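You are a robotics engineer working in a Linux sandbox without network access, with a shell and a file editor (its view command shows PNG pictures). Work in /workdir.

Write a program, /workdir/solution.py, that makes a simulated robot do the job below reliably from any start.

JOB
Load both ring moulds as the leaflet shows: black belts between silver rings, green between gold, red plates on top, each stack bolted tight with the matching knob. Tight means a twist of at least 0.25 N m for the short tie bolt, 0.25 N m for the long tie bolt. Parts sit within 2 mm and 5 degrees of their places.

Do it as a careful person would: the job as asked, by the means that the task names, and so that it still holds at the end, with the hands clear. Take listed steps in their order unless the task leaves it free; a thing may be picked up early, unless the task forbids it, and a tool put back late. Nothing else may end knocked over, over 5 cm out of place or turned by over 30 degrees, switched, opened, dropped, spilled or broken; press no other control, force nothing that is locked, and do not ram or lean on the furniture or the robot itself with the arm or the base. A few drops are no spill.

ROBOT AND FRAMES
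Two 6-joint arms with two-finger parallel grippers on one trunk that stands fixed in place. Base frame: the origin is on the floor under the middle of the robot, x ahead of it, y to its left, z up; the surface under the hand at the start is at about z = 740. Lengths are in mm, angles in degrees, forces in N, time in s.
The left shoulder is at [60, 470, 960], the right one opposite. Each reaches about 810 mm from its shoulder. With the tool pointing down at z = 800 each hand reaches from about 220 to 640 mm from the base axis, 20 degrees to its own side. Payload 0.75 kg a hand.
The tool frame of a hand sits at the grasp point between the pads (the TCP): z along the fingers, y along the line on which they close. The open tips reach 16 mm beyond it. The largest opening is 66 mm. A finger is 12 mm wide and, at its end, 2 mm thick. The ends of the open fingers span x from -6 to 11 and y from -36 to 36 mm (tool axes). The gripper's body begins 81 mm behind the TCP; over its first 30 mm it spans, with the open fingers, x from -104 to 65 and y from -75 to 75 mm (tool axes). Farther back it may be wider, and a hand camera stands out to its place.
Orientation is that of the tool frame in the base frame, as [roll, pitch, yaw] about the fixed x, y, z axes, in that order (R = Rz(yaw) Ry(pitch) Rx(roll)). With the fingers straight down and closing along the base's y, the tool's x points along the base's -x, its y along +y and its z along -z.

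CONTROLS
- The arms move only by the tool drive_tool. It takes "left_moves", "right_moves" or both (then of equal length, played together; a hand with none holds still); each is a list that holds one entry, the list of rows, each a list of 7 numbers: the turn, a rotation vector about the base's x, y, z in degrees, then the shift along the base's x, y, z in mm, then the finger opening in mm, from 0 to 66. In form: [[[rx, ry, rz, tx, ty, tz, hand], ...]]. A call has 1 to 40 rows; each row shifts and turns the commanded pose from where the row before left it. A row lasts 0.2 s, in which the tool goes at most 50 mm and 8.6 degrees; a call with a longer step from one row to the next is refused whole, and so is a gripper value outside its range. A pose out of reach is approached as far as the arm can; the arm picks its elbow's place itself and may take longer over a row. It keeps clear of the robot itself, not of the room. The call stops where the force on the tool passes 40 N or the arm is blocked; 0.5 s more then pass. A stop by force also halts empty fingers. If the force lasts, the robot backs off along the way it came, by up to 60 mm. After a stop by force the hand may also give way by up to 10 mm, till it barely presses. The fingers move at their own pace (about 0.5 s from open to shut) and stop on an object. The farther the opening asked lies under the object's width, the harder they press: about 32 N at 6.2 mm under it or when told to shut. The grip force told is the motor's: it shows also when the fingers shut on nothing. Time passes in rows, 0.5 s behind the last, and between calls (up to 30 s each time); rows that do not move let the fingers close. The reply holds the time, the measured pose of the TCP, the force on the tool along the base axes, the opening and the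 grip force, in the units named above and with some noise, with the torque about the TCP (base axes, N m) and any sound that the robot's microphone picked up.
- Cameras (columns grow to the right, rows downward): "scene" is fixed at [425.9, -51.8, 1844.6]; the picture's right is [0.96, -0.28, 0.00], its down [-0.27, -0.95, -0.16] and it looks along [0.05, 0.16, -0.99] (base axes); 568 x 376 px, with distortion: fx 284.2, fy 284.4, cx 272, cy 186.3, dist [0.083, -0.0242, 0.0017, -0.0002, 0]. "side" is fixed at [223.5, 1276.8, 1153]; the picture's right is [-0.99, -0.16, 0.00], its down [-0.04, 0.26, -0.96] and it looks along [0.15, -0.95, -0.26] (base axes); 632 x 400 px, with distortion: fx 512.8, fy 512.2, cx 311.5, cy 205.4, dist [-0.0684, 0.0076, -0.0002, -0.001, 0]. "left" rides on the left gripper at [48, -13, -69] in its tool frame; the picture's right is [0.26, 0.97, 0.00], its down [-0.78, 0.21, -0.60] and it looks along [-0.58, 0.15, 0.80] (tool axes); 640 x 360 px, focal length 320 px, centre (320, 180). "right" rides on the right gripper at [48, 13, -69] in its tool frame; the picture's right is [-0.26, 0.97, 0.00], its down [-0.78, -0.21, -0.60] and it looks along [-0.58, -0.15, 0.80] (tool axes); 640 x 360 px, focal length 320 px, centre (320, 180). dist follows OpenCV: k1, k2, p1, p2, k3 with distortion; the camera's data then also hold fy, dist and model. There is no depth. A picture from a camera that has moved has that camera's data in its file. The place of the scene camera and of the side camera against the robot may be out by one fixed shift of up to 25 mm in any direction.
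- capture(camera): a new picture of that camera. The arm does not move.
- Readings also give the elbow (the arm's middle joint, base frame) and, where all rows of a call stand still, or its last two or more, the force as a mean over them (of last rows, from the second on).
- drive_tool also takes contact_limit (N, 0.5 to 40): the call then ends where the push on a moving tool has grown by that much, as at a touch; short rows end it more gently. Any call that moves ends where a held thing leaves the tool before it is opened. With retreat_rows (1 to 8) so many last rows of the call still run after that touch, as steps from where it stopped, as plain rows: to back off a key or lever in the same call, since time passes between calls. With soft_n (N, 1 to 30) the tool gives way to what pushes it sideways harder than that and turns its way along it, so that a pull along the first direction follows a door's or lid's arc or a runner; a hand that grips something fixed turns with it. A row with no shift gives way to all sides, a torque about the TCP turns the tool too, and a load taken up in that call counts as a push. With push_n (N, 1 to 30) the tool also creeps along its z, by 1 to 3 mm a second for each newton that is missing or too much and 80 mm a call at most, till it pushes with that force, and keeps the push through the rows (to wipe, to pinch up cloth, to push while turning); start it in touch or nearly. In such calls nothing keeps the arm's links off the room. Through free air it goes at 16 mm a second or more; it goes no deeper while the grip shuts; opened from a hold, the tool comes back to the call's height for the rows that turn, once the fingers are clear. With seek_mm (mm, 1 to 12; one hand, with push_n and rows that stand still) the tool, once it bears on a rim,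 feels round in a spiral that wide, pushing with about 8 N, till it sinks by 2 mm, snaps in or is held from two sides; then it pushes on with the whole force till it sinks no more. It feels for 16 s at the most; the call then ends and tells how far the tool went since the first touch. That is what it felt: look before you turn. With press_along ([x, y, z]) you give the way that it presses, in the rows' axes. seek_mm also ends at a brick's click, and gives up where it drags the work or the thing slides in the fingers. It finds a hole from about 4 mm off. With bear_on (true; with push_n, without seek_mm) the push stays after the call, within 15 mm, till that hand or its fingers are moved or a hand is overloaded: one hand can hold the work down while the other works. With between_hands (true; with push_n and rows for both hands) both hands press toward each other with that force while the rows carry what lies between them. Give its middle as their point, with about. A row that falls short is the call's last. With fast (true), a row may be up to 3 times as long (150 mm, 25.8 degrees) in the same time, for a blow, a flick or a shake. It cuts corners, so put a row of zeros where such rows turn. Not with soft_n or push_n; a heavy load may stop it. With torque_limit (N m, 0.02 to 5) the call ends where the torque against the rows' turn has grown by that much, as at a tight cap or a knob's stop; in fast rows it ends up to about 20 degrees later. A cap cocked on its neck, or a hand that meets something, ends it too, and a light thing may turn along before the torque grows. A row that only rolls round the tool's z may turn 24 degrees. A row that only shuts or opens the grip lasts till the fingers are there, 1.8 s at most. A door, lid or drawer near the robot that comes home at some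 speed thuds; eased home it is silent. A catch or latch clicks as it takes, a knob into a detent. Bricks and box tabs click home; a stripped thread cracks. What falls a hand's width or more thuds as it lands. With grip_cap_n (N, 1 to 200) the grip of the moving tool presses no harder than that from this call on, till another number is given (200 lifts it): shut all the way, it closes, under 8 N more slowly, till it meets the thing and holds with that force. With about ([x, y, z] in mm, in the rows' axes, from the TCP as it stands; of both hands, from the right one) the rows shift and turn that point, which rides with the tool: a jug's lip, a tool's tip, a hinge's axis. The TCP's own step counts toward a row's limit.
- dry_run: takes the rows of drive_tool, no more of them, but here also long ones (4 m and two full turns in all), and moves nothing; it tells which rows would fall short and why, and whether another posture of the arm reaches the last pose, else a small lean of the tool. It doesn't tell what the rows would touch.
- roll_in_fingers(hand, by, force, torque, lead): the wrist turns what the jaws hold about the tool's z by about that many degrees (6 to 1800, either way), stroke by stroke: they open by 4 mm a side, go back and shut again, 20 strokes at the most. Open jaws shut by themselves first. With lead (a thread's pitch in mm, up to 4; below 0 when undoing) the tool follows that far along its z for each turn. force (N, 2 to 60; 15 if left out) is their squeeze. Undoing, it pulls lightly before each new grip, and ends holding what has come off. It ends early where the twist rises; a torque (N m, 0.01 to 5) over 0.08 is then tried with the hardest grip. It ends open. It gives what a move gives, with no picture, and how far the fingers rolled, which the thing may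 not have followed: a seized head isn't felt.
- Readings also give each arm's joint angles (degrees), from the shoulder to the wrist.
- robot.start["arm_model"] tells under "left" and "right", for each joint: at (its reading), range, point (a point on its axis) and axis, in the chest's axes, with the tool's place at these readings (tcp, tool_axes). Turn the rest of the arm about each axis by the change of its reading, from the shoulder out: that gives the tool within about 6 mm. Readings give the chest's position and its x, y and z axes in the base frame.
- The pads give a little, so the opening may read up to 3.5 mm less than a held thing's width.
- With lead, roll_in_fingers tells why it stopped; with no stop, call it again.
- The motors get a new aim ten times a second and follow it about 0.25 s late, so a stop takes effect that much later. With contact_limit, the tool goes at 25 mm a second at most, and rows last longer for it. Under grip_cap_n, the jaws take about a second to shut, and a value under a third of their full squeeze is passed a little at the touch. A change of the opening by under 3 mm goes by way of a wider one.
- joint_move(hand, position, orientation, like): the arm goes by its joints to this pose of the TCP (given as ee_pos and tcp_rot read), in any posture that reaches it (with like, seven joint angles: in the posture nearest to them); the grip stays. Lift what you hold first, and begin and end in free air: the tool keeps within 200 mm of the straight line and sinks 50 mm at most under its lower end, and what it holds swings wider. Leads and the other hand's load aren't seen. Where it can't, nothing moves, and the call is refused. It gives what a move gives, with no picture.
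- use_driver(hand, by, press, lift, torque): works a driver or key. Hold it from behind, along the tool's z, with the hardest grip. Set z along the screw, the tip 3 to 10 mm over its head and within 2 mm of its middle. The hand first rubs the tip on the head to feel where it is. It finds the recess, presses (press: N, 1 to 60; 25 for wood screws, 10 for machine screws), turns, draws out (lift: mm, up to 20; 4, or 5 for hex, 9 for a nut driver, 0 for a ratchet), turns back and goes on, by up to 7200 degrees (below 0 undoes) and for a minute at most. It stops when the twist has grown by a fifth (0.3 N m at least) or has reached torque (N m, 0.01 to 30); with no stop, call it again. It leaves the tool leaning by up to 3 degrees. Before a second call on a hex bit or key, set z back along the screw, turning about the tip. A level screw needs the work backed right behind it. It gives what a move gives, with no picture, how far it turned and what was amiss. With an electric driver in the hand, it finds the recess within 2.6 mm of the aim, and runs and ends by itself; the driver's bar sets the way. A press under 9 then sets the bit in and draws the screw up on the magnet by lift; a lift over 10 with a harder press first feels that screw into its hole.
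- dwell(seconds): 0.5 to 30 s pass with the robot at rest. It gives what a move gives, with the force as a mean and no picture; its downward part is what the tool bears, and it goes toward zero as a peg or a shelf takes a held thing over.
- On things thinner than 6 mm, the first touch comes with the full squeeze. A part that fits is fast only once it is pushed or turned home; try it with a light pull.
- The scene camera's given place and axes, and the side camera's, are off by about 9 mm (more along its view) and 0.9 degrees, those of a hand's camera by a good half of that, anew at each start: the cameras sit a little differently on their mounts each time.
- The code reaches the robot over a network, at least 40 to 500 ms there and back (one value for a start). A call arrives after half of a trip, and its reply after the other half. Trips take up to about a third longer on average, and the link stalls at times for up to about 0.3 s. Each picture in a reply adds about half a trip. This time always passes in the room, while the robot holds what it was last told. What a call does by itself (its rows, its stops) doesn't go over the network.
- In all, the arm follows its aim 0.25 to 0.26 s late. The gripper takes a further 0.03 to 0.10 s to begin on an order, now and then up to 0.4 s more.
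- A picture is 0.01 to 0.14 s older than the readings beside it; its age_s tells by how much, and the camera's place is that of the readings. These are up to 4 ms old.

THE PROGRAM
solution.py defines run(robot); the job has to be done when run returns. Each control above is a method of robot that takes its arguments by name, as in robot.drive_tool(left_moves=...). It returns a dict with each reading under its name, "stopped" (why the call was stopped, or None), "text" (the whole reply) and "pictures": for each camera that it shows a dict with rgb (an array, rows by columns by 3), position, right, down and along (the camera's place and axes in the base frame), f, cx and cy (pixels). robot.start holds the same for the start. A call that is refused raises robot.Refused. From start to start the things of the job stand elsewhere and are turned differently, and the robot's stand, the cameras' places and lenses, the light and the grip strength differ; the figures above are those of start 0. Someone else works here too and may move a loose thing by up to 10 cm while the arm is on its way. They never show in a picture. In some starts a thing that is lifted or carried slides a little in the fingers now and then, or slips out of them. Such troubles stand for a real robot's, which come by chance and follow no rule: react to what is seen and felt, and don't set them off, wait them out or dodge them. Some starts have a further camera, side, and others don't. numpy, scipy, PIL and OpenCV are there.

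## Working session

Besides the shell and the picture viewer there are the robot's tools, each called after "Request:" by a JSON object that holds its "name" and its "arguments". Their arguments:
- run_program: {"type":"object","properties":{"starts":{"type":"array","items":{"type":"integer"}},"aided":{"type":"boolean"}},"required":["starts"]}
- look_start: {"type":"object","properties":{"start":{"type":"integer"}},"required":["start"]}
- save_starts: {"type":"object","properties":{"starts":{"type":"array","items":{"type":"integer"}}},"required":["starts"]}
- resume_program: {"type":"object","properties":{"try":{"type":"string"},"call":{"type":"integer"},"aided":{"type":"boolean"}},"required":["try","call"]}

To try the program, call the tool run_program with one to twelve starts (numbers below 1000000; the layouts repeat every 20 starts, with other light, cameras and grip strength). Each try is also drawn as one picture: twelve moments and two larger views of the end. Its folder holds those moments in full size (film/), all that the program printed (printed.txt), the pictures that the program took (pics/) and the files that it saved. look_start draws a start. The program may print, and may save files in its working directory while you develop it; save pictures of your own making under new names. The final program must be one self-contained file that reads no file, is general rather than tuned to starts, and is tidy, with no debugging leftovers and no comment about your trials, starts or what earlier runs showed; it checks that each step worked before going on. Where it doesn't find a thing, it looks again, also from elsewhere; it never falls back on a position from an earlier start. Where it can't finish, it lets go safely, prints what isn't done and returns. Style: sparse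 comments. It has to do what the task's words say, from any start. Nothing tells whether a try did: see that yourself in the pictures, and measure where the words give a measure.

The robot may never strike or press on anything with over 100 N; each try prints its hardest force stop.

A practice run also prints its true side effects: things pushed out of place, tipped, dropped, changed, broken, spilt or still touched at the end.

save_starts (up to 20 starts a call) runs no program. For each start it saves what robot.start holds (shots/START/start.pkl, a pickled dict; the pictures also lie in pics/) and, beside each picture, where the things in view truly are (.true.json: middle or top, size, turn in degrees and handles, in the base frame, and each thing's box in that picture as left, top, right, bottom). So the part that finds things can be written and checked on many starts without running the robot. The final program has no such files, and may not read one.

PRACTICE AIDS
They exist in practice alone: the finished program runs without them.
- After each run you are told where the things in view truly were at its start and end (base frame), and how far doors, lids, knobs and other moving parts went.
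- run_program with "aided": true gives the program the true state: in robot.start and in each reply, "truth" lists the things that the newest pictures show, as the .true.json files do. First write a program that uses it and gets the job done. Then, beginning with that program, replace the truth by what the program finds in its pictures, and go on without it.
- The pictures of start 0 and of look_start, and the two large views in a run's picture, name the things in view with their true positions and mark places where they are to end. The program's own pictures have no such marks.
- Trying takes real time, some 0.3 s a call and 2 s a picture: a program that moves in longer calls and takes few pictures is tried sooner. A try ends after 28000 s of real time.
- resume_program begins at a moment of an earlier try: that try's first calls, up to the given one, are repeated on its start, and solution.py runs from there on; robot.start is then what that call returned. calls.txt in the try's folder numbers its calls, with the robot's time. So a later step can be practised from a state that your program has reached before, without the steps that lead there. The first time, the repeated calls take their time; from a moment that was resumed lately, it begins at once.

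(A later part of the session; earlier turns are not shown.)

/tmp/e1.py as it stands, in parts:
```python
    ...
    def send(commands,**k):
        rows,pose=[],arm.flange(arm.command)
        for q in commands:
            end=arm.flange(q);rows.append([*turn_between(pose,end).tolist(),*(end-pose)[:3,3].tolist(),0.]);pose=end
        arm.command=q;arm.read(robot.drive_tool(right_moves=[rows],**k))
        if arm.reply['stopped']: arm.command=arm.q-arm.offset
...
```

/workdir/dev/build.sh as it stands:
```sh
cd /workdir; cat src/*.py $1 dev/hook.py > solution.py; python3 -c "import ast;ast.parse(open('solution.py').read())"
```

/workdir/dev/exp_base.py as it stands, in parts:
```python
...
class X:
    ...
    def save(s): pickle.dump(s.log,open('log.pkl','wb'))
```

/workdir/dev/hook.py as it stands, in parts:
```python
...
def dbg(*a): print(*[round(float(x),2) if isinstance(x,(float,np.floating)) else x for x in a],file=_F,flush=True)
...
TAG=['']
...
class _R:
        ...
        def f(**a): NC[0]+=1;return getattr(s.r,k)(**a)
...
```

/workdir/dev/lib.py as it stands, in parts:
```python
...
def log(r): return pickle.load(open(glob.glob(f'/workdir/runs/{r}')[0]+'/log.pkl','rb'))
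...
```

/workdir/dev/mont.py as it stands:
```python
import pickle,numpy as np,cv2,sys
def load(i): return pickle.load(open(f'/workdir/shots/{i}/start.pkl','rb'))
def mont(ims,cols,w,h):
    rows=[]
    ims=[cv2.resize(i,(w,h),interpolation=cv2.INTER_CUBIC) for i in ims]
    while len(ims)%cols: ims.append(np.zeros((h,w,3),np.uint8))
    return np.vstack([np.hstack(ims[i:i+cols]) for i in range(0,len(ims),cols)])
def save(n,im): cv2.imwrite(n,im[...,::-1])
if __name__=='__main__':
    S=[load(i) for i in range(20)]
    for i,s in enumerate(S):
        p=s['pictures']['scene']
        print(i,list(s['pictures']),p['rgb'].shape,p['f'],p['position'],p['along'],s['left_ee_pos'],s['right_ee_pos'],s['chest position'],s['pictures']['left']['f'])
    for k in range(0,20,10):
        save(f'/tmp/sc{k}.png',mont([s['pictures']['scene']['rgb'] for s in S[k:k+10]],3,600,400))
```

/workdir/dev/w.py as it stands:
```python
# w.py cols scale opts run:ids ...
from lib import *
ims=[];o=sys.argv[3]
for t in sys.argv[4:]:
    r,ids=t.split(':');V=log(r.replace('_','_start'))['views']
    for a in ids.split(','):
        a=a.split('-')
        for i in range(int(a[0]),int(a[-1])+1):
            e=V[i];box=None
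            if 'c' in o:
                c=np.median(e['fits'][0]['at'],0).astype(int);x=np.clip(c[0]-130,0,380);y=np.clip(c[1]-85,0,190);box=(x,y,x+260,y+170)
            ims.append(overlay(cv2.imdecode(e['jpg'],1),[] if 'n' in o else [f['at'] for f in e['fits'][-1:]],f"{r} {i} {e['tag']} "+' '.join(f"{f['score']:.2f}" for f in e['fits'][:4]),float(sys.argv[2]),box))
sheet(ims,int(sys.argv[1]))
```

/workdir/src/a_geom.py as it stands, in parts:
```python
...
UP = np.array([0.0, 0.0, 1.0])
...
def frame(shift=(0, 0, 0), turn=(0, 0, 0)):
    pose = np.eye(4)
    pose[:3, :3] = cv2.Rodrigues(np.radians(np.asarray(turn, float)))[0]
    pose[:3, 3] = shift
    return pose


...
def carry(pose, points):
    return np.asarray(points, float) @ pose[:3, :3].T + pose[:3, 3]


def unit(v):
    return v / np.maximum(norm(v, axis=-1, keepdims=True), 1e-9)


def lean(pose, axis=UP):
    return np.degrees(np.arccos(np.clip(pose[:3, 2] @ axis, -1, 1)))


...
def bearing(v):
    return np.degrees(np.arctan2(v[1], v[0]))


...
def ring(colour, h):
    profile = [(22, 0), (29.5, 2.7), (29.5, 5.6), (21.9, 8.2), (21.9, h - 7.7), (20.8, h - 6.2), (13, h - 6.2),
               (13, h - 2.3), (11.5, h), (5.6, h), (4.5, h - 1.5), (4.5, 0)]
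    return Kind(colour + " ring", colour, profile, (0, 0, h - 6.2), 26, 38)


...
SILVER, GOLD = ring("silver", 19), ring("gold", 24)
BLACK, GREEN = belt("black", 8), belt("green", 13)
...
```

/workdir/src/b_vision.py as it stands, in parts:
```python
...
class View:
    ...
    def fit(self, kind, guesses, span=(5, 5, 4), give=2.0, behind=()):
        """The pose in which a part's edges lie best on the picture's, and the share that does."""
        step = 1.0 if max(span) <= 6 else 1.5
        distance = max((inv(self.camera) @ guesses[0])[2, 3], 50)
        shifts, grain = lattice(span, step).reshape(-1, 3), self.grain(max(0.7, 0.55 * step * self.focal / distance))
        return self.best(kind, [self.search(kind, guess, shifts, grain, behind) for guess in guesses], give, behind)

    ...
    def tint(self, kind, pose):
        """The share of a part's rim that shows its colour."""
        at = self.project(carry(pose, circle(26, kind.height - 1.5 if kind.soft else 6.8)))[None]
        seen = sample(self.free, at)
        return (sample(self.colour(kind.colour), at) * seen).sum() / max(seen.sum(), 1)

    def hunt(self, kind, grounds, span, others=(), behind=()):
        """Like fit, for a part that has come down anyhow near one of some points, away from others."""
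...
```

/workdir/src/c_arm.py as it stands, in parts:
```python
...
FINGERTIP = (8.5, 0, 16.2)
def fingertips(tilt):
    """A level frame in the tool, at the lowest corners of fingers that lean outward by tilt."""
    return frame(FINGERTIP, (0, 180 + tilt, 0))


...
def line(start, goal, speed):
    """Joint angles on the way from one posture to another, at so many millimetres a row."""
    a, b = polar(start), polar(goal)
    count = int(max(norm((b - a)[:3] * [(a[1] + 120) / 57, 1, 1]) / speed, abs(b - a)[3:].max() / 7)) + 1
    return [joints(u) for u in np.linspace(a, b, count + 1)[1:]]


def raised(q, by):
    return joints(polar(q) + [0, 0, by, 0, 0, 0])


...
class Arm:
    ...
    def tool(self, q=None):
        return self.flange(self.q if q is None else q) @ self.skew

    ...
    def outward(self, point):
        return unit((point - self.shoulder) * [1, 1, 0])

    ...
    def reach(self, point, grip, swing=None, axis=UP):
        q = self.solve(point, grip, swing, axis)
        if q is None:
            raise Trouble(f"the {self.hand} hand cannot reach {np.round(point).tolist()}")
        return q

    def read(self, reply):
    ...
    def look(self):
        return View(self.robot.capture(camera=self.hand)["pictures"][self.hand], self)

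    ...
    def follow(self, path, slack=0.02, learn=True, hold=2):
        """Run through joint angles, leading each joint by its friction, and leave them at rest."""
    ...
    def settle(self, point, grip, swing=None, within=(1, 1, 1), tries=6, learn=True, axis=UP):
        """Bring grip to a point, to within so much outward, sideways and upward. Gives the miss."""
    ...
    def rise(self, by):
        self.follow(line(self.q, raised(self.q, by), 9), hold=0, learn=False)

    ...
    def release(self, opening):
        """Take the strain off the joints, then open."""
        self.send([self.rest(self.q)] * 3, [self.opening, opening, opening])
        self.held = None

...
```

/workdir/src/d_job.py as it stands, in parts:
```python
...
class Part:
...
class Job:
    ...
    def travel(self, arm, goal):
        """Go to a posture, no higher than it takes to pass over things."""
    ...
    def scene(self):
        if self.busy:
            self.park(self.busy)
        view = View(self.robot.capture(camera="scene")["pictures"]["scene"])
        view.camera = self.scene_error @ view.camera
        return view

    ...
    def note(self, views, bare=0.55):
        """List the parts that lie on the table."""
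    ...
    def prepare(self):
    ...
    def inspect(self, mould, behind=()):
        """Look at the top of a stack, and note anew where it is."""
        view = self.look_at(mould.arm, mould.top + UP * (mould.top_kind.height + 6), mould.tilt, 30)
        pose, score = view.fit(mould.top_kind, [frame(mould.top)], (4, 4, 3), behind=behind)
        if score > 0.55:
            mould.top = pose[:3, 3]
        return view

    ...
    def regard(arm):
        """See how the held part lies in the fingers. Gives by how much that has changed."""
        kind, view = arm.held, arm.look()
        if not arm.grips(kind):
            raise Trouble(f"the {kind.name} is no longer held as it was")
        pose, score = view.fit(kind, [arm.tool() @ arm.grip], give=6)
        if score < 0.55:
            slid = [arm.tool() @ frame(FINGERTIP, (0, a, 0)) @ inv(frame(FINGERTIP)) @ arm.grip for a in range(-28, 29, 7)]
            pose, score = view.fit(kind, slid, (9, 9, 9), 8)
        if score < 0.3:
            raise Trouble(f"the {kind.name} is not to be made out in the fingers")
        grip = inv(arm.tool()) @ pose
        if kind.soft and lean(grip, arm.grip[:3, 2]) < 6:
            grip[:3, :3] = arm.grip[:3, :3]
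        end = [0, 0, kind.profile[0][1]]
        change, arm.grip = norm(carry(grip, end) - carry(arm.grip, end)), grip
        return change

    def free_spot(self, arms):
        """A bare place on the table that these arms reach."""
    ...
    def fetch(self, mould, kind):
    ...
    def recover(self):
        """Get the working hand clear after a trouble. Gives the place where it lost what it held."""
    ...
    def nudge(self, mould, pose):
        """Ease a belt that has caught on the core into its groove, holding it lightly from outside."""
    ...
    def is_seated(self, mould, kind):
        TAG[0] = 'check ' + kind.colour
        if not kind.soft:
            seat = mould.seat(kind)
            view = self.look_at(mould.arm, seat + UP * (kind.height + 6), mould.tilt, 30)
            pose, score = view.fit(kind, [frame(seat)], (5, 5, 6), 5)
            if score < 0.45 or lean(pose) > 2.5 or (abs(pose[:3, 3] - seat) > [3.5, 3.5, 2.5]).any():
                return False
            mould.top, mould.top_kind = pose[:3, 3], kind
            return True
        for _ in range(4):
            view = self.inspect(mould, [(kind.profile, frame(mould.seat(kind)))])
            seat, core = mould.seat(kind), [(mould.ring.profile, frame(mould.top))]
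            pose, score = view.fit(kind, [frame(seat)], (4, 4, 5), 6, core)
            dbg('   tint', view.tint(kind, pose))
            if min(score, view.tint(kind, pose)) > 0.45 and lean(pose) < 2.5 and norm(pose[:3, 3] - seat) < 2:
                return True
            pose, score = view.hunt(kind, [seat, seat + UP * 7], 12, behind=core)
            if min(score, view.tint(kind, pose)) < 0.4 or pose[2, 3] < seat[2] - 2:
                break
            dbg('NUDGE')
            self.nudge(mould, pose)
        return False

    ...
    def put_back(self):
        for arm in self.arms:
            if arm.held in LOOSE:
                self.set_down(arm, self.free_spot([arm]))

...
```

```bash
cd /workdir; python3 - <<'E'
p='src/d_job.py';s=open(p).read()
old=s[s.index("        pose, score = view.fit(kind, [arm.tool() @ arm.grip], give=6)"):s.index("        grip = inv(arm.tool()) @ pose")]
new='''        pose, score = view.fit(kind, [arm.tool() @ arm.grip], (3, 3, 2), 6)
        if score < 0.55:
            slid = [arm.tool() @ frame(FINGERTIP, (0, a, 0)) @ inv(frame(FINGERTIP)) @ arm.grip for a in range(-28, 29, 7)]
            other, better = view.fit(kind, slid, (9, 9, 9), 8)
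            if better > max(score + 0.1, 0.3):
                pose = other
            elif score < 0.25:
                return 0
'''
s=s.replace(old,new)
s=s.replace('''            if min(score, view.tint(kind, pose)) < 0.4 or pose''','''            if score < 0.4 or view.tint(kind, pose) < 0.4 or pose''')
open(p,'w').write(s)
E
cat > /tmp/e2.py <<'E'
def run(robot):
    job=Job(robot);job.prepare();m=job.moulds[0];arm=m.arm;kind=BLACK
    def state():
        TAG[0]='check'
        view=job.inspect(m,[(kind.profile,frame(m.seat(kind)))]);seat,core=m.seat(kind),[(m.ring.profile,frame(m.top))]
        pose,s=max(view.fit(kind,[frame(seat)],(2,2,2),6,core),view.hunt(kind,[seat,seat+UP*7],12,behind=core),key=lambda f:f[1])
        d=pose[:3,3]-seat;A=frame(turn=UP*bearing(arm.outward(seat)))[:3,:3]
        ok=lean(pose)<2.5 and norm(d)<2.2
        return pose,ok,('ok' if ok else f'{d@A}{np.degrees(pose[:3,2]@A)[:2]}{s:.1f}')
    def tamp(pose):
        seat=m.seat(kind);aside=(pose[:3,3]-seat)*[1,1,0];grip=fingertips(m.tilt)@frame(-UP*kind.height)
        arm.opening=49;job.travel(arm,arm.reach(seat+aside+UP*16,grip))
        arm.settle(seat+aside+UP*8,grip,None,(1.5,1,3),3)
        way=-unit(pose[:3,2]*[1,1,0])
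        a=arm.reach(seat+aside-UP*6,grip);b=arm.reach(seat+way*2-UP*10,grip)
        arm.follow(line(arm.q,a,5)+[a]+line(a,b,1.5),learn=False)
        dbg('   tamp at',(arm.tool()@grip)[:3,3]-seat)
        arm.rise(25)
    for i in range(12):
      try:
        v='ABCD'[i%4]
        job.fetch(m,kind);TAG[0]='place'+v;seat=m.seat(kind)
        job.travel(arm,arm.reach(seat+UP*26,arm.grip));job.regard(arm)
        far=unit(((arm.tool()@arm.grip)[:3,3]-carry(arm.tool(),FINGERTIP))*[1,1,0])
        if v in'AB': miss=arm.settle(seat+UP*5,arm.grip,None,(.6,.6,1.2),8)
        if v=='C':
            ax=unit(UP+far*.1)
            miss=arm.settle(seat+UP*9+far*1,arm.grip,None,(.6,.8,2),8,axis=ax)
            a=arm.reach(seat+UP*3+far*1,arm.grip,None,ax);b=arm.reach(seat+UP*1-far*.7,arm.grip,None,ax)
            arm.follow(line(arm.q,a,3)+[a,b],learn=False)
        if v=='D':
            miss=arm.settle(seat+UP*7,arm.grip,None,(.6,.6,1.5),8)
            arm.follow(line(arm.q,raised(arm.q,-6),3),learn=False)
        arm.look().fit(kind,[arm.tool()@arm.grip],(3,3,3),6)
        if v=='A': arm.release(16)
        else: arm.send([arm.command],[10]);arm.held=None
        TAG[0]='open'+v;arm.look().fit(kind,[frame(seat)],(6,6,4),8)
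        arm.rise(22)
        pose,ok,txt=state();out=[txt]
        for k in range(4):
            if ok: break
            if k==2: job.nudge(m,pose)
            else: tamp(pose)
            pose,ok,txt=state();out.append(txt)
        dbg('R',v,'tilt',m.tilt,'far',round(float(np.cross(arm.outward(seat),far)[2])),'v',len(VIEWS),miss,*out)
        seat=m.seat(kind);grip=fingertips(m.tilt)@frame(-UP*2.5)
        job.travel(arm,arm.reach(seat+UP*25,grip));arm.settle(seat,grip,tries=2,learn=False);arm.send([arm.command],[51]);arm.rise(25)
        arm.held,arm.grip=kind,grip
        if i==0: spot=None
        if spot is None: spot=job.free_spot([arm])
        job.travel(arm,arm.reach(spot+UP*8,grip));arm.release(66);job.parts.append(Part(kind,frame(spot)));arm.rise(20)
      except Trouble as e:
        dbg('TROUBLE',e);job.recover();job.put_back();job.note([job.scene()])
E
sh dev/build.sh /tmp/e2.py
```

```text
(no output)
```

```bash
cd /workdir; grep -c "def tamp" solution.py
```

```text
1
```

Request:
{"name": "run_program", "arguments": {"starts": [2,3,4,9,1,19], "aided": true}}

```text
start 2: the program crashed; ended at 196 s after 113 calls; force stops 0; side effects: rm narrow belt0 is still touched; rm narrow belt2 is still touched; picture: runs/024_start2/film.png
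truly, at the start (base frame, mm): narrow raw belt middle [389.0, 383.0, 744.0], turned -120.0 degrees; narrow mould ring middle [375.0, -148.0, 749.0], turned -91.0 degrees; narrow raw belt middle [609.0, -273.0, 744.0], turned -77.0 degrees; narrow mould ring middle [485.0, -260.0, 749.0], turned -85.0 degrees; narrow raw belt middle [422.0, 73.0, 744.0], turned -87.0 degrees; narrow mould ring middle [590.0, -182.0, 749.0], turned -91.0 degrees; narrow raw belt middle [488.0, 190.0, 744.0], turned -104.0 degrees; closing plate middle [505.0, 277.0, 749.0], turned -105.0 degrees; wide raw belt middle [583.0, 161.0, 746.0], turned -81.0 degrees; wide mould ring middle [516.0, -351.0, 752.0], turned -83.0 degrees; wide raw belt middle [500.0, 384.0, 746.0], turned -100.0 degrees; wide mould ring middle [371.0, -269.0, 752.0], turned -87.0 degrees; wide raw belt middle [378.0, -378.0, 746.0], turned -116.0 degrees; wide mould ring middle [501.0, -164.0, 752.0], turned -86.0 degrees; wide raw belt middle [589.0, 287.0, 746.0], turned -90.0 degrees; closing plate middle [396.0, 255.0, 749.0], turned -96.0 degrees
truly, at the end (base frame, mm): narrow raw belt middle [540.0, 55.0, 774.0], turned -144.0 degrees; narrow mould ring middle [375.0, -148.0, 749.0], turned -91.0 degrees; narrow raw belt middle [609.0, -273.0, 744.0], turned -77.0 degrees; narrow mould ring middle [485.0, -260.0, 749.0], turned -85.0 degrees; narrow raw belt middle [542.0, 52.0, 782.0], turned -80.0 degrees; narrow mould ring middle [590.0, -182.0, 749.0], turned -91.0 degrees; narrow raw belt middle [488.0, 190.0, 744.0], turned -104.0 degrees; closing plate middle [505.0, 277.0, 749.0], turned -105.0 degrees; wide raw belt middle [583.0, 161.0, 746.0], turned -81.0 degrees; wide mould ring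 middle [516.0, -351.0, 752.0], turned -83.0 degrees; wide raw belt middle [500.0, 384.0, 746.0], turned -100.0 degrees; wide mould ring middle [371.0, -269.0, 752.0], turned -87.0 degrees; wide raw belt middle [378.0, -378.0, 746.0], turned -116.0 degrees; wide mould ring middle [501.0, -164.0, 752.0], turned -86.0 degrees; wide raw belt middle [589.0, 287.0, 746.0], turned -90.0 degrees; closing plate middle [396.0, 255.0, 749.0], turned -96.0 degrees
Traceback (most recent call last):
  File "solution.py", line 1294, in run
    try: _run(_R(robot))
         ~~~~^^^^^^^^^^^
  File "solution.py", line 1243, in run
    if spot is None: spot=job.free_spot([arm])
       ^^^^
UnboundLocalError: cannot access local variable 'spot' where it is not associated with a value

start 3: the program ran to its end; ended at 793 s after 417 calls; force stops 4, the hardest at 40 N; side effects: none; picture: runs/024_start3/film.png
truly, at the start (base frame, mm): narrow raw belt middle [408.0, 318.0, 744.0], turned 93.0 degrees; narrow mould ring middle [360.0, -227.0, 749.0], turned -69.0 degrees; narrow raw belt middle [565.0, -365.0, 744.0], turned -118.0 degrees; narrow mould ring middle [471.0, -356.0, 749.0], turned 85.0 degrees; narrow raw belt middle [361.0, 61.0, 744.0], turned -80.0 degrees; narrow mould ring middle [603.0, -264.0, 749.0], turned 17.0 degrees; narrow raw belt middle [448.0, 56.0, 744.0], turned -76.0 degrees; closing plate middle [505.0, 178.0, 749.0], turned -94.0 degrees; wide raw belt middle [572.0, 82.0, 746.0], turned -92.0 degrees; wide mould ring middle [517.0, -490.0, 752.0], turned -75.0 degrees; wide raw belt middle [500.0, 270.0, 746.0], turned -61.0 degrees; wide mould ring middle [377.0, -356.0, 752.0], turned -91.0 degrees; wide raw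 belt middle [394.0, -471.0, 746.0], turned -116.0 degrees; wide mould ring middle [481.0, -263.0, 752.0], turned -91.0 degrees; wide raw belt middle [656.0, 182.0, 746.0], turned -88.0 degrees; closing plate middle [415.0, 155.0, 749.0], turned -100.0 degrees
truly, at the end (base frame, mm): narrow raw belt middle [569.0, -57.0, 767.0], turned 80.0 degrees; narrow mould ring middle [360.0, -227.0, 749.0], turned -69.0 degrees; narrow raw belt middle [522.0, -58.0, 772.0], turned -73.0 degrees; narrow mould ring middle [471.0, -356.0, 749.0], turned 85.0 degrees; narrow raw belt middle [540.0, -45.0, 766.0], turned -71.0 degrees; narrow mould ring middle [603.0, -264.0, 749.0], turned 17.0 degrees; narrow raw belt middle [594.0, -72.0, 760.0], turned -74.0 degrees; closing plate middle [505.0, 178.0, 749.0], turned -94.0 degrees; wide raw belt middle [572.0, 82.0, 746.0], turned -92.0 degrees; wide mould ring middle [517.0, -490.0, 752.0], turned -75.0 degrees; wide raw belt middle [500.0, 270.0, 746.0], turned -61.0 degrees; wide mould ring middle [377.0, -356.0, 752.0], turned -91.0 degrees; wide raw belt middle [394.0, -471.0, 746.0], turned -116.0 degrees; wide mould ring middle [481.0, -263.0, 752.0], turned -91.0 degrees; wide raw belt middle [656.0, 182.0, 746.0], turned -88.0 degrees; closing plate middle [415.0, 155.0, 749.0], turned -100.0 degrees

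start 4: the program ran to its end; ended at 872 s after 401 calls; force stops 4, the hardest at 41 N; side effects: none; picture: runs/024_start4/film.png
truly, at the start (base frame, mm): narrow raw belt middle [357.0, 275.0, 744.0], turned -74.0 degrees; narrow mould ring middle [409.0, -139.0, 749.0], turned -109.0 degrees; narrow raw belt middle [604.0, -372.0, 744.0], turned -92.0 degrees; narrow mould ring middle [485.0, -352.0, 749.0], turned -90.0 degrees; narrow raw belt middle [374.0, -33.0, 744.0], turned -81.0 degrees; narrow mould ring middle [601.0, -293.0, 749.0], turned -88.0 degrees; narrow raw belt middle [457.0, 70.0, 744.0], turned -78.0 degrees; closing plate middle [488.0, 154.0, 749.0], turned -96.0 degrees; wide raw belt middle [591.0, 72.0, 746.0], turned -104.0 degrees; wide mould ring middle [502.0, -456.0, 752.0], turned -70.0 degrees; wide raw belt middle [484.0, 253.0, 746.0], turned -102.0 degrees; wide mould ring middle [388.0, -361.0, 752.0], turned 109.0 degrees; wide raw belt middle [391.0, -451.0, 746.0], turned -65.0 degrees; wide mould ring middle [509.0, -257.0, 752.0], turned -98.0 degrees; wide raw belt middle [670.0, 194.0, 746.0], turned 10.0 degrees; closing plate middle [375.0, 179.0, 749.0], turned 17.0 degrees
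truly, at the end (base frame, mm): narrow raw belt middle [540.0, -45.0, 766.0], turned -78.0 degrees; narrow mould ring middle [409.0, -139.0, 749.0], turned -109.0 degrees; narrow raw belt middle [551.0, -18.0, 775.0], turned -63.0 degrees; narrow mould ring middle [485.0, -352.0, 749.0], turned -90.0 degrees; narrow raw belt middle [557.0, -35.0, 770.0], turned -65.0 degrees; narrow mould ring middle [601.0, -293.0, 749.0], turned -88.0 degrees; narrow raw belt middle [596.0, -43.0, 759.0], turned -75.0 degrees; closing plate middle [488.0, 154.0, 749.0], turned -96.0 degrees; wide raw belt middle [591.0, 72.0, 746.0], turned -104.0 degrees; wide mould ring middle [502.0, -456.0, 752.0], turned -70.0 degrees; wide raw belt middle [484.0, 253.0, 746.0], turned -102.0 degrees; wide mould ring middle [388.0, -361.0, 752.0], turned 109.0 degrees; wide raw belt middle [391.0, -451.0, 746.0], turned -65.0 degrees; wide mould ring middle [509.0, -257.0, 752.0], turned -98.0 degrees; wide raw belt middle [670.0, 194.0, 746.0], turned 10.0 degrees; closing plate middle [375.0, 179.0, 749.0], turned 17.0 degrees

start 9: the program ran to its end; ended at 719 s after 404 calls; force stops 4, the hardest at 40 N; side effects: none; picture: runs/024_start9/film.png
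truly, at the start (base frame, mm): narrow raw belt middle [413.0, 351.0, 744.0], turned -106.0 degrees; narrow mould ring middle [507.0, -173.0, 749.0], turned -98.0 degrees; narrow raw belt middle [597.0, -227.0, 744.0], turned -93.0 degrees; narrow mould ring middle [489.0, -255.0, 749.0], turned -95.0 degrees; narrow raw belt middle [421.0, 170.0, 744.0], turned -98.0 degrees; narrow mould ring middle [684.0, -179.0, 749.0], turned 124.0 degrees; narrow raw belt middle [551.0, 185.0, 744.0], turned -92.0 degrees; closing plate middle [554.0, 271.0, 749.0], turned -78.0 degrees; wide raw belt middle [682.0, 145.0, 746.0], turned -103.0 degrees; wide mould ring middle [558.0, -404.0, 752.0], turned -109.0 degrees; wide raw belt middle [554.0, 363.0, 746.0], turned -99.0 degrees; wide mould ring middle [401.0, -273.0, 752.0], turned -93.0 degrees; wide raw belt middle [453.0, -382.0, 746.0], turned -105.0 degrees; wide mould ring middle [474.0, -75.0, 752.0], turned -108.0 degrees; wide raw belt middle [672.0, 232.0, 746.0], turned -74.0 degrees; closing plate middle [458.0, 263.0, 749.0], turned 179.0 degrees
truly, at the end (base frame, mm): narrow raw belt middle [590.0, 55.0, 766.0], turned -122.0 degrees; narrow mould ring middle [507.0, -173.0, 749.0], turned -98.0 degrees; narrow raw belt middle [593.0, 53.0, 774.0], turned -44.0 degrees; narrow mould ring middle [489.0, -255.0, 749.0], turned -95.0 degrees; narrow raw belt middle [646.0, 61.0, 754.0], turned -102.0 degrees; narrow mould ring middle [684.0, -179.0, 749.0], turned 124.0 degrees; narrow raw belt middle [655.0, 74.0, 758.0], turned -116.0 degrees; closing plate middle [554.0, 271.0, 749.0], turned -78.0 degrees; wide raw belt middle [682.0, 145.0, 746.0], turned -103.0 degrees; wide mould ring middle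 [558.0, -404.0, 752.0], turned -109.0 degrees; wide raw belt middle [554.0, 363.0, 746.0], turned -99.0 degrees; wide mould ring middle [401.0, -273.0, 752.0], turned -93.0 degrees; wide raw belt middle [453.0, -382.0, 746.0], turned -105.0 degrees; wide mould ring middle [474.0, -75.0, 752.0], turned -108.0 degrees; wide raw belt middle [672.0, 232.0, 746.0], turned -74.0 degrees; closing plate middle [458.0, 263.0, 749.0], turned 179.0 degrees

start 1: the program crashed; ended at 216 s after 123 calls; force stops 0; side effects: rm narrow belt0 is still touched; rm narrow belt2 is still touched; picture: runs/024_start1/film.png
truly, at the start (base frame, mm): narrow raw belt middle [367.0, 396.0, 744.0], turned -91.0 degrees; narrow mould ring middle [415.0, -79.0, 749.0], turned -119.0 degrees; narrow raw belt middle [616.0, -245.0, 744.0], turned -109.0 degrees; narrow mould ring middle [500.0, -274.0, 749.0], turned -76.0 degrees; narrow raw belt middle [433.0, 79.0, 744.0], turned -109.0 degrees; narrow mould ring middle [617.0, -153.0, 749.0], turned -113.0 degrees; narrow raw belt middle [458.0, 166.0, 744.0], turned 102.0 degrees; closing plate middle [499.0, 274.0, 749.0], turned -97.0 degrees; wide raw belt middle [576.0, 150.0, 746.0], turned 113.0 degrees; wide mould ring middle [495.0, -367.0, 752.0], turned -92.0 degrees; wide raw belt middle [500.0, 374.0, 746.0], turned -93.0 degrees; wide mould ring middle [380.0, -256.0, 752.0], turned -100.0 degrees; wide raw belt middle [406.0, -395.0, 746.0], turned -91.0 degrees; wide mould ring middle [494.0, -184.0, 752.0], turned -98.0 degrees; wide raw belt middle [596.0, 280.0, 746.0], turned -104.0 degrees; closing plate middle [375.0, 276.0, 749.0], turned -87.0 degrees
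truly, at the end (base frame, mm): narrow raw belt middle [541.0, 54.0, 775.0], turned -97.0 degrees; narrow mould ring middle [415.0, -79.0, 749.0], turned -119.0 degrees; narrow raw belt middle [616.0, -245.0, 744.0], turned -109.0 degrees; narrow mould ring middle [500.0, -274.0, 749.0], turned -76.0 degrees; narrow raw belt middle [546.0, 51.0, 782.0], turned -104.0 degrees; narrow mould ring middle [617.0, -153.0, 749.0], turned -113.0 degrees; narrow raw belt middle [458.0, 166.0, 744.0], turned 102.0 degrees; closing plate middle [499.0, 274.0, 749.0], turned -97.0 degrees; wide raw belt middle [665.0, 159.0, 746.0], turned 108.0 degrees; wide mould ring middle [495.0, -367.0, 752.0], turned -92.0 degrees; wide raw belt middle [500.0, 374.0, 746.0], turned -93.0 degrees; wide mould ring middle [380.0, -256.0, 752.0], turned -100.0 degrees; wide raw belt middle [406.0, -395.0, 746.0], turned -91.0 degrees; wide mould ring middle [494.0, -184.0, 752.0], turned -98.0 degrees; wide raw belt middle [596.0, 280.0, 746.0], turned -104.0 degrees; closing plate middle [375.0, 276.0, 749.0], turned -87.0 degrees
Traceback (most recent call last):
  File "solution.py", line 1294, in run
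    try: _run(_R(robot))
         ~~~~^^^^^^^^^^^
  File "solution.py", line 1243, in run
    if spot is None: spot=job.free_spot([arm])
       ^^^^
UnboundLocalError: cannot access local variable 'spot' where it is not associated with a value

start 19: the program ran to its end; ended at 719 s after 364 calls; force stops 4, the hardest at 40 N; side effects: none; picture: runs/024_start19/film.png
truly, at the start (base frame, mm): narrow raw belt middle [449.0, 336.0, 744.0], turned -64.0 degrees; narrow mould ring middle [558.0, -235.0, 749.0], turned -97.0 degrees; narrow raw belt middle [718.0, -276.0, 744.0], turned -106.0 degrees; narrow mould ring middle [552.0, -358.0, 749.0], turned -178.0 degrees; narrow raw belt middle [415.0, 116.0, 744.0], turned -100.0 degrees; narrow mould ring middle [692.0, -187.0, 749.0], turned -106.0 degrees; narrow raw belt middle [505.0, 122.0, 744.0], turned -100.0 degrees; closing plate middle [530.0, 217.0, 749.0], turned -94.0 degrees; wide raw belt middle [660.0, 138.0, 746.0], turned -93.0 degrees; wide mould ring middle [543.0, -453.0, 752.0], turned -109.0 degrees; wide raw belt middle [564.0, 340.0, 746.0], turned 113.0 degrees; wide mould ring middle [455.0, -306.0, 752.0], turned -82.0 degrees; wide raw belt middle [447.0, -426.0, 746.0], turned -65.0 degrees; wide mould ring middle [465.0, -138.0, 752.0], turned -154.0 degrees; wide raw belt middle [652.0, 220.0, 746.0], turned -110.0 degrees; closing plate middle [423.0, 214.0, 749.0], turned -60.0 degrees
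truly, at the end (base frame, mm): narrow raw belt middle [594.0, 18.0, 773.0], turned -71.0 degrees; narrow mould ring middle [558.0, -235.0, 749.0], turned -97.0 degrees; narrow raw belt middle [568.0, 3.0, 774.0], turned -56.0 degrees; narrow mould ring middle [552.0, -358.0, 749.0], turned -178.0 degrees; narrow raw belt middle [591.0, 5.0, 766.0], turned -94.0 degrees; narrow mould ring middle [692.0, -187.0, 749.0], turned -106.0 degrees; narrow raw belt middle [609.0, 28.0, 775.0], turned -82.0 degrees; closing plate middle [520.0, 285.0, 749.0], turned -93.0 degrees; wide raw belt middle [660.0, 138.0, 746.0], turned -93.0 degrees; wide mould ring middle [543.0, -453.0, 752.0], turned -109.0 degrees; wide raw belt middle [564.0, 340.0, 746.0], turned 113.0 degrees; wide mould ring middle [455.0, -306.0, 752.0], turned -82.0 degrees; wide raw belt middle [447.0, -426.0, 746.0], turned -65.0 degrees; wide mould ring middle [465.0, -138.0, 752.0], turned -154.0 degrees; wide raw belt middle [652.0, 220.0, 746.0], turned -110.0 degrees; closing plate middle [423.0, 214.0, 749.0], turned -60.0 degrees
```

```bash
cd /workdir; for s in 1 2 3 4 9 19; do grep -E "^R |TROUBLE" runs/024_start$s/dbg.txt | sed "s/^R/$s/; s/  */ /g; s/tilt/t/" | cut -c1-230; done | sort -s -k2,2
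```

```text
1 A t 24 far -1 v 32 [-0.3 -0. 0.3] ok
2 A t 24 far -1 v 32 [-0.6 -0.6 0.3] ok
3 A t 36 far -1 v 32 [ 1.6 -0.1 2.8] ok
4 A t 36 far -1 v 32 [-0.3 -0.6 -0.1] ok
9 A t 32 far -1 v 33 [ 0.1 1.5 -0.1] [0.4 0.4 2.2][-0.1 3.8]0.9 ok
19 A t 36 far -1 v 33 [ 0.3 -0.1 0.8] [ 0.5 -0.4 2. ][-0.5 -3.9]0.9 ok
1 B t 24 far -1 v 39 [2. 0.4 3. ] [-1.4 -1.4 5.7][-16.3 3.8]0.4 ok
2 B t 24 far -1 v 38 [2.3 1.3 4.3] ok
3 B t 36 far -1 v 42 [1.7 1.4 3.7] [1.7 1.2 8.1][-0.4 -0.2]0.7 [3.9 1.8 7.8][-0.6 -0.3]0.7 [5.7 1.5 8. ][ 0. -0.2]0.8 [ 1.3 -0.1 8.3][-1.8 0.2]0.5 [ 5.9 -0.5 8.1][-0.2 -0.3]0.7
4 B t 36 far -1 v 42 [ 1.3 -0.1 2.9] [1.7 0.4 8.5][-0.4 0.2]0.9 [ 1. -0.1 8.6][-1.6 0.2]0.7 [3.6 0.4 8.5][-0. 0.3]0.8 [ 1.5 -0.4 8.6][-0.6 -0. ]0.8 [3.2 0.2 8.4][0.1 0.3]0.8
19 B t 36 far -1 v 41 [1.6 0.7 3.1] [2. 0.6 8.4][-0.1 0.2]0.8 [2.9 0.3 8.5][0.2 0.1]0.8 ok
3 C t 36 far -1 v 48 [1.8 0.9 5.7] ok
4 C t 36 far 1 v 48 [ 1.4 -0.5 6.1] ok
9 C t 32 far -1 v 47 [2.5 0.3 5.9] ok
19 C t 36 far -1 v 47 [ 2.6 -0.2 5.5] ok
3 D t 36 far -1 v 58 [ 5.1 2.8 12.7] [-12. -19.5 19.2][22.1 -9.5]0.5 [ 2.9 0. -0.9][-0.4 0.6]0.4 ok
4 D t 36 far -1 v 58 [4.2 7.9 8.5] [ 0.6 2.5 15.9][-16.4 -11.1]0.5 [-4.3 9.6 15.4][-22.5 2.6]0.5 ok
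9 D t 32 far -1 v 58 [1.4 1. 1.6] [3. 0.7 8.8][0.2 0.3]0.8 [4.2 0.4 8.8][-0.4 0.2]0.8 [ 5.9 -0.7 8.8][ 3. -0.5]0.8 ok
TROUBLE no black belt is to be seen
TROUBLE no black belt is to be seen
TROUBLE no black belt is to be seen
TROUBLE no black belt is to be seen
TROUBLE no black belt is to be seen
TROUBLE no black belt is to be seen
TROUBLE no black belt is to be seen
TROUBLE no black belt is to be seen
TROUBLE no black belt is to be seen
TROUBLE no black belt is to be seen
TROUBLE no black belt is to be seen
TROUBLE no black belt is to be seen
TROUBLE no black belt is to be seen
TROUBLE no black belt is to be seen
TROUBLE no black belt is to be seen
TROUBLE no black belt is to be seen
TROUBLE no black belt is to be seen
TROUBLE no black belt is to be seen
TROUBLE no black belt is to be seen
TROUBLE no black belt is to be seen
TROUBLE no black belt is to be seen
TROUBLE no black belt is to be seen
TROUBLE no black belt is to be seen
TROUBLE no black belt is to be seen
TROUBLE no black belt is to be seen
TROUBLE no black belt is to be seen
TROUBLE no black belt is to be seen
TROUBLE no black belt is to be seen
TROUBLE no black belt is to be seen
TROUBLE no black belt is to be seen
TROUBLE no black belt is to be seen
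TROUBLE no black belt is to be seen
TROUBLE stopped in row 4 (left hand): the held thing left the tool; the commanded pose is now the measured one
TROUBLE stopped in row 4 (left hand): the held thing left the tool; the commanded pose is now the measured one
TROUBLE stopped in row 5 (left hand): the force on the tool passed its limit at 40 N (the readings are from after the stop); the commanded pose is now the measured one
TROUBLE stopped in row 3 (left hand): the force on the tool passed its limit at 40 N (the readings are from after the stop); the commanded pose is now the measured one
TROUBLE stopped in row 4 (left hand): the force on the tool passed its limit at 40 N (the readings are from after the stop); the commanded pose is now the measured one
TROUBLE stopped in row 5 (left hand): the force on the tool passed its limit at 40 N (the readings are from after the stop); the commanded pose is now the measured one
TROUBLE stopped in row 3 (left hand): the force on the tool passed its limit at 40 N (the readings are from after the stop); the commanded pose is now the measured one
TROUBLE stopped in row 4 (left hand): the force on the tool passed its limit at 40 N (the readings are from after the stop); the commanded pose is now the measured one
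TROUBLE stopped in row 4 (left hand): the force on the tool passed its limit at 41 N (the readings are from after the stop); the commanded pose is now the measured one
TROUBLE stopped in row 4 (left hand): the force on the tool passed its limit at 40 N (the readings are from after the stop); the commanded pose is now the measured one
TROUBLE stopped in row 4 (left hand): the force on the tool passed its limit at 40 N (the readings are from after the stop); the commanded pose is now the measured one
TROUBLE stopped in row 3 (left hand): the force on the tool passed its limit at 40 N (the readings are from after the stop); the commanded pose is now the measured one
TROUBLE stopped in row 4 (left hand): the force on the tool passed its limit at 40 N (the readings are from after the stop); the commanded pose is now the measured one
TROUBLE stopped in row 4 (left hand): the force on the tool passed its limit at 40 N (the readings are from after the stop); the commanded pose is now the measured one
TROUBLE stopped in row 4 (left hand): the force on the tool passed its limit at 40 N (the readings are from after the stop); the commanded pose is now the measured one
TROUBLE stopped in row 4 (left hand): the force on the tool passed its limit at 40 N (the readings are from after the stop); the commanded pose is now the measured one
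TROUBLE stopped in row 4 (left hand): the force on the tool passed its limit at 40 N (the readings are from after the stop); the commanded pose is now the measured one
TROUBLE stopped in row 11 (left hand): the force on the tool passed its limit at 40 N (the readings are from after the stop); the commanded pose is now the measured one
```

```bash
cd /workdir
grep -n -B7 -m1 "passed its limit" runs/024_start3/dbg.txt | cut -c1-140; grep -B3 -m1 "left the tool" runs/024_start2/dbg.txt | cut -c1-140; cd dev; python3 w.py 4 1.3 cn 024_9:29-32 024_19:29-32 024_3:29-31 024_4:30
```

```text
33-   v29 black belt [534.5 -56.3 769.1] d [ 0.  -0.  -0.1] lean [0.6 0.9] sc 0.75
34-   v30 black belt [533.7 -55.6 761.8] d [ 0.3 -0.6  0.5] lean [-0.1  0.6] sc 0.61
35-   v31 silver ring [533.3 -55.  755.9] d [-0.1  0.   0.4] lean [-0. -0.] sc 0.77
36-   v31 black belt [534.2 -55.7 761.6] d [ 0.9 -0.7 -0.1] lean [-0.1  0.6] sc 0.77
37-   v31 hunt black belt [534.2 -55.7 761.6] lean [-0.1  0.6] sc 0.75 tint 1.0
38-R A tilt 36 far -1 v 32 [ 1.6 -0.1  2.8] ok
39-   settle [533.3 -55.  761.7] miss [0.1 0.3 0.7] calls 1
40:TROUBLE stopped in row 5 (left hand): the force on the tool passed its limit at 40 N (the readings are from after the stop); the commande
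   v31 hunt black belt [540.3  50.7 761.8] lean [-0.   0.1] sc 0.79 tint 1.0
R A tilt 24 far -1 v 32 [-0.6 -0.6  0.3] ok
   settle [540.1  50.8 761.3] miss [-0.6 -0.4 -0.6] calls 1
TROUBLE stopped in row 4 (left hand): the held thing left the tool; the commanded pose is now the measured one
```

View /tmp/a.png

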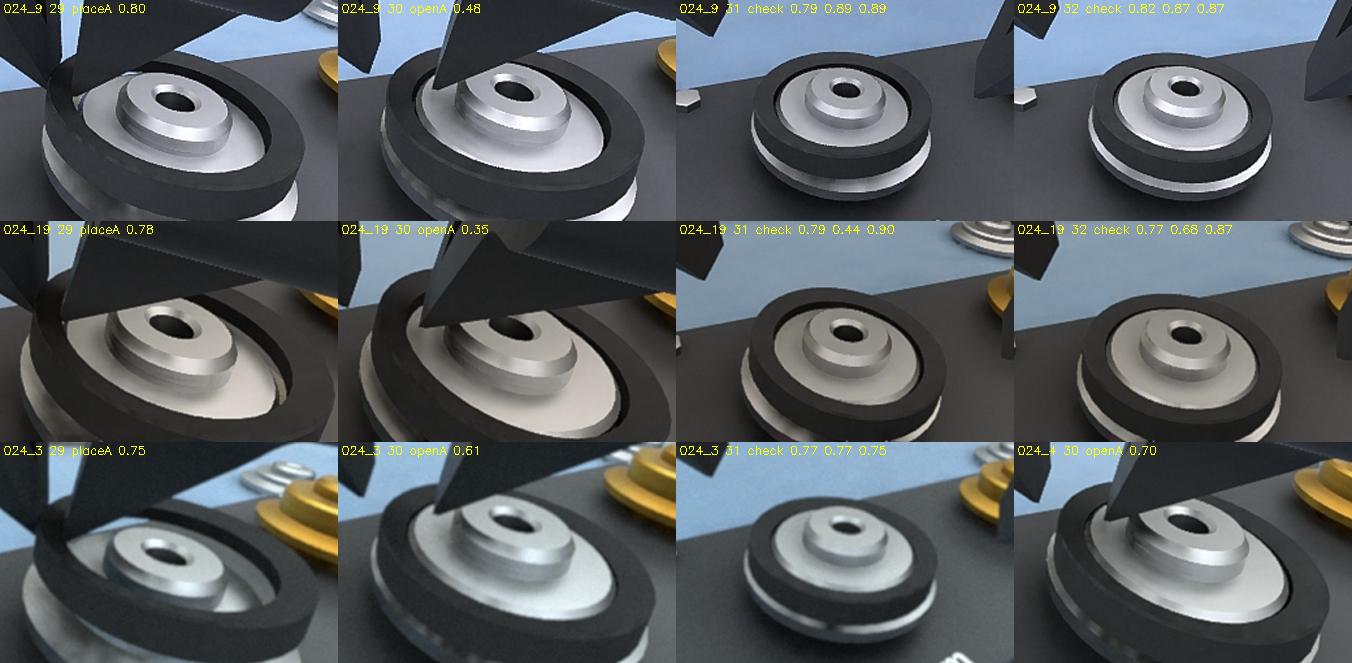

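```bash
cd /workdir/dev; cat > sc.py <<'E'
# sc.py runglob : score stats by tag
from lib import *
import collections
D=collections.defaultdict(list)
for r in sorted(glob.glob('/workdir/runs/'+sys.argv[1])):
    for e in pickle.load(open(r+'/log.pkl','rb'))['views']:
        for k,f in enumerate(e['fits'][:2 if e['tag'].startswith('check') else 1]):
            D[e['tag'],f['kind'],'open' if e['gap']>62 else ''].append(f['score'])
for k in sorted(D): print(*k,len(D[k]),np.sort(D[k])[:4],np.median(D[k]).round(2))
E
python3 sc.py '021*'; cat > t.py <<'E'
from lib import *
for s in (0,1,2,3,4,9):
    V=log(f'021_start{s}')['views'];o=[]
    for i,e in enumerate(V):
        if (e['tag'] in('check silver','check gold') or i in(15,25)) and e['fits']:
            f=e['fits'][0];v=view(e);R,k=(SILVER,BLACK) if 'silver' in f['kind'] else (GOLD,GREEN)
            if k is GREEN: continue
            seat=f['pose'][:3,3]+UP*5.8;core=[(R.profile,frame(f['pose'][:3,3]))]
            a=v.fit(k,[frame(seat)],(2,2,2),6,core);b=v.hunt(k,[seat,seat+UP*7],12,behind=core)
            o.append(f"{a[1]:.2f}/{v.tint(k,a[0]):.2f} h{b[1]:.2f}"+(f"/{v.tint(k,b[0]):.2f}z{b[0][2,3]-seat[2]:.0f}" if b[0] is not None else ''))
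    print(s,*o,sep=' | ')
E
python3 t.py
```

```text
 gold ring open 60 [0.67 0.67 0.7  0.71] 0.81
 silver ring open 60 [0.56 0.65 0.65 0.66] 0.8
check black black belt open 43 [0.21 0.32 0.33 0.33] 0.66
check black silver ring open 43 [0.64 0.68 0.69 0.69] 0.79
check gold gold ring open 17 [0.79 0.8  0.8  0.81] 0.85
check green gold ring open 22 [0.72 0.74 0.77 0.77] 0.83
check green green belt open 22 [0.09 0.79 0.79 0.81] 0.91
check red red plate open 8 [0.78 0.79 0.83 0.87] 0.88
check silver silver ring open 17 [0.77 0.78 0.78 0.81] 0.83
hunt black black belt open 2 [0.56 0.93] 0.75
hunt silver silver ring open 1 [0.69] 0.69
insert long tie bolt  7 [0.66 0.71 0.73 0.78] 0.78
insert short tie bolt  6 [0.67 0.68 0.72 0.73] 0.73
pick black black belt  49 [0.31 0.38 0.4  0.41] 0.86
pick black black belt open 49 [0.64 0.84 0.9  0.91] 0.97
pick gold gold ring  17 [0.81 0.81 0.82 0.82] 0.85
pick gold gold ring open 18 [0.04 0.79 0.83 0.83] 0.85
pick green green belt  40 [0.14 0.48 0.54 0.79] 0.91
pick green green belt open 40 [0.92 0.93 0.93 0.93] 0.96
pick red red plate  12 [0.78 0.84 0.84 0.85] 0.88
pick red red plate open 12 [0.81 0.83 0.86 0.86] 0.9
pick silver silver ring  32 [0.74 0.75 0.76 0.76] 0.81
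pick silver silver ring open 32 [0.76 0.78 0.79 0.79] 0.82
place black black belt  74 [0.17 0.18 0.19 0.2 ] 0.71
place gold gold ring  17 [0.8  0.81 0.81 0.81] 0.82
place green green belt  47 [0.4  0.57 0.62 0.67] 0.82
place red red plate  8 [0.73 0.73 0.79 0.82] 0.83
place silver silver ring  17 [0.75 0.75 0.78 0.78] 0.81
take bolt long tie bolt open 6 [0.75 0.76 0.77 0.78] 0.78
take bolt short tie bolt open 7 [0.65 0.72 0.72 0.75] 0.75
turn long tie bolt  99 [0.63 0.66 0.66 0.67] 0.73
turn short tie bolt  109 [0.67 0.68 0.68 0.68] 0.72
0 | 0.34/0.29 h0.54/1.00z24 | 0.08/0.00 h0.54/0.00z11 | 0.13/0.00 h0.30/0.38z9 | 0.23/0.00 h0.28/0.33z9
1 | 0.32/0.32 h0.71/0.99z19 | 0.26/0.02 h0.35/0.12z0 | 0.23/0.02 h0.31/0.35z9 | 0.27/0.00 h0.31/0.31z9
2 | 0.24/0.49 h0.54/0.94z21 | 0.14/0.02 h0.59/0.00z30 | 0.12/0.01 h0.49/0.00z34
3 | 0.23/0.00 h0.72/0.72z22 | 0.10/0.00 h0.30/0.01z0 | 0.12/0.00 h0.33/0.01z0 | 0.10/0.00 h0.25/0.10z4
4 | 0.21/0.00 h0.77/0.74z5 | 0.19/0.00 h0.49/0.00z14 | 0.09/0.04 h0.25/0.11z3 | 0.60/0.00 h0.21/0.01z22
9 | 0.16/0.15 h0.72/0.69z19 | 0.56/0.00 h0.36/0.02z1 | 0.33/0.00 h0.34/0.17z2 | 0.32/0.00 h0.23/0.24z6
```

```bash
cd /workdir; python3 -c "
from PIL import Image
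im=Image.open('start0/pics/000_side.png');print(im.size);im.crop((100,0,460,260)).resize((1080,780),Image.LANCZOS).save('/tmp/b.png')"
```

```text
(632, 400)
```

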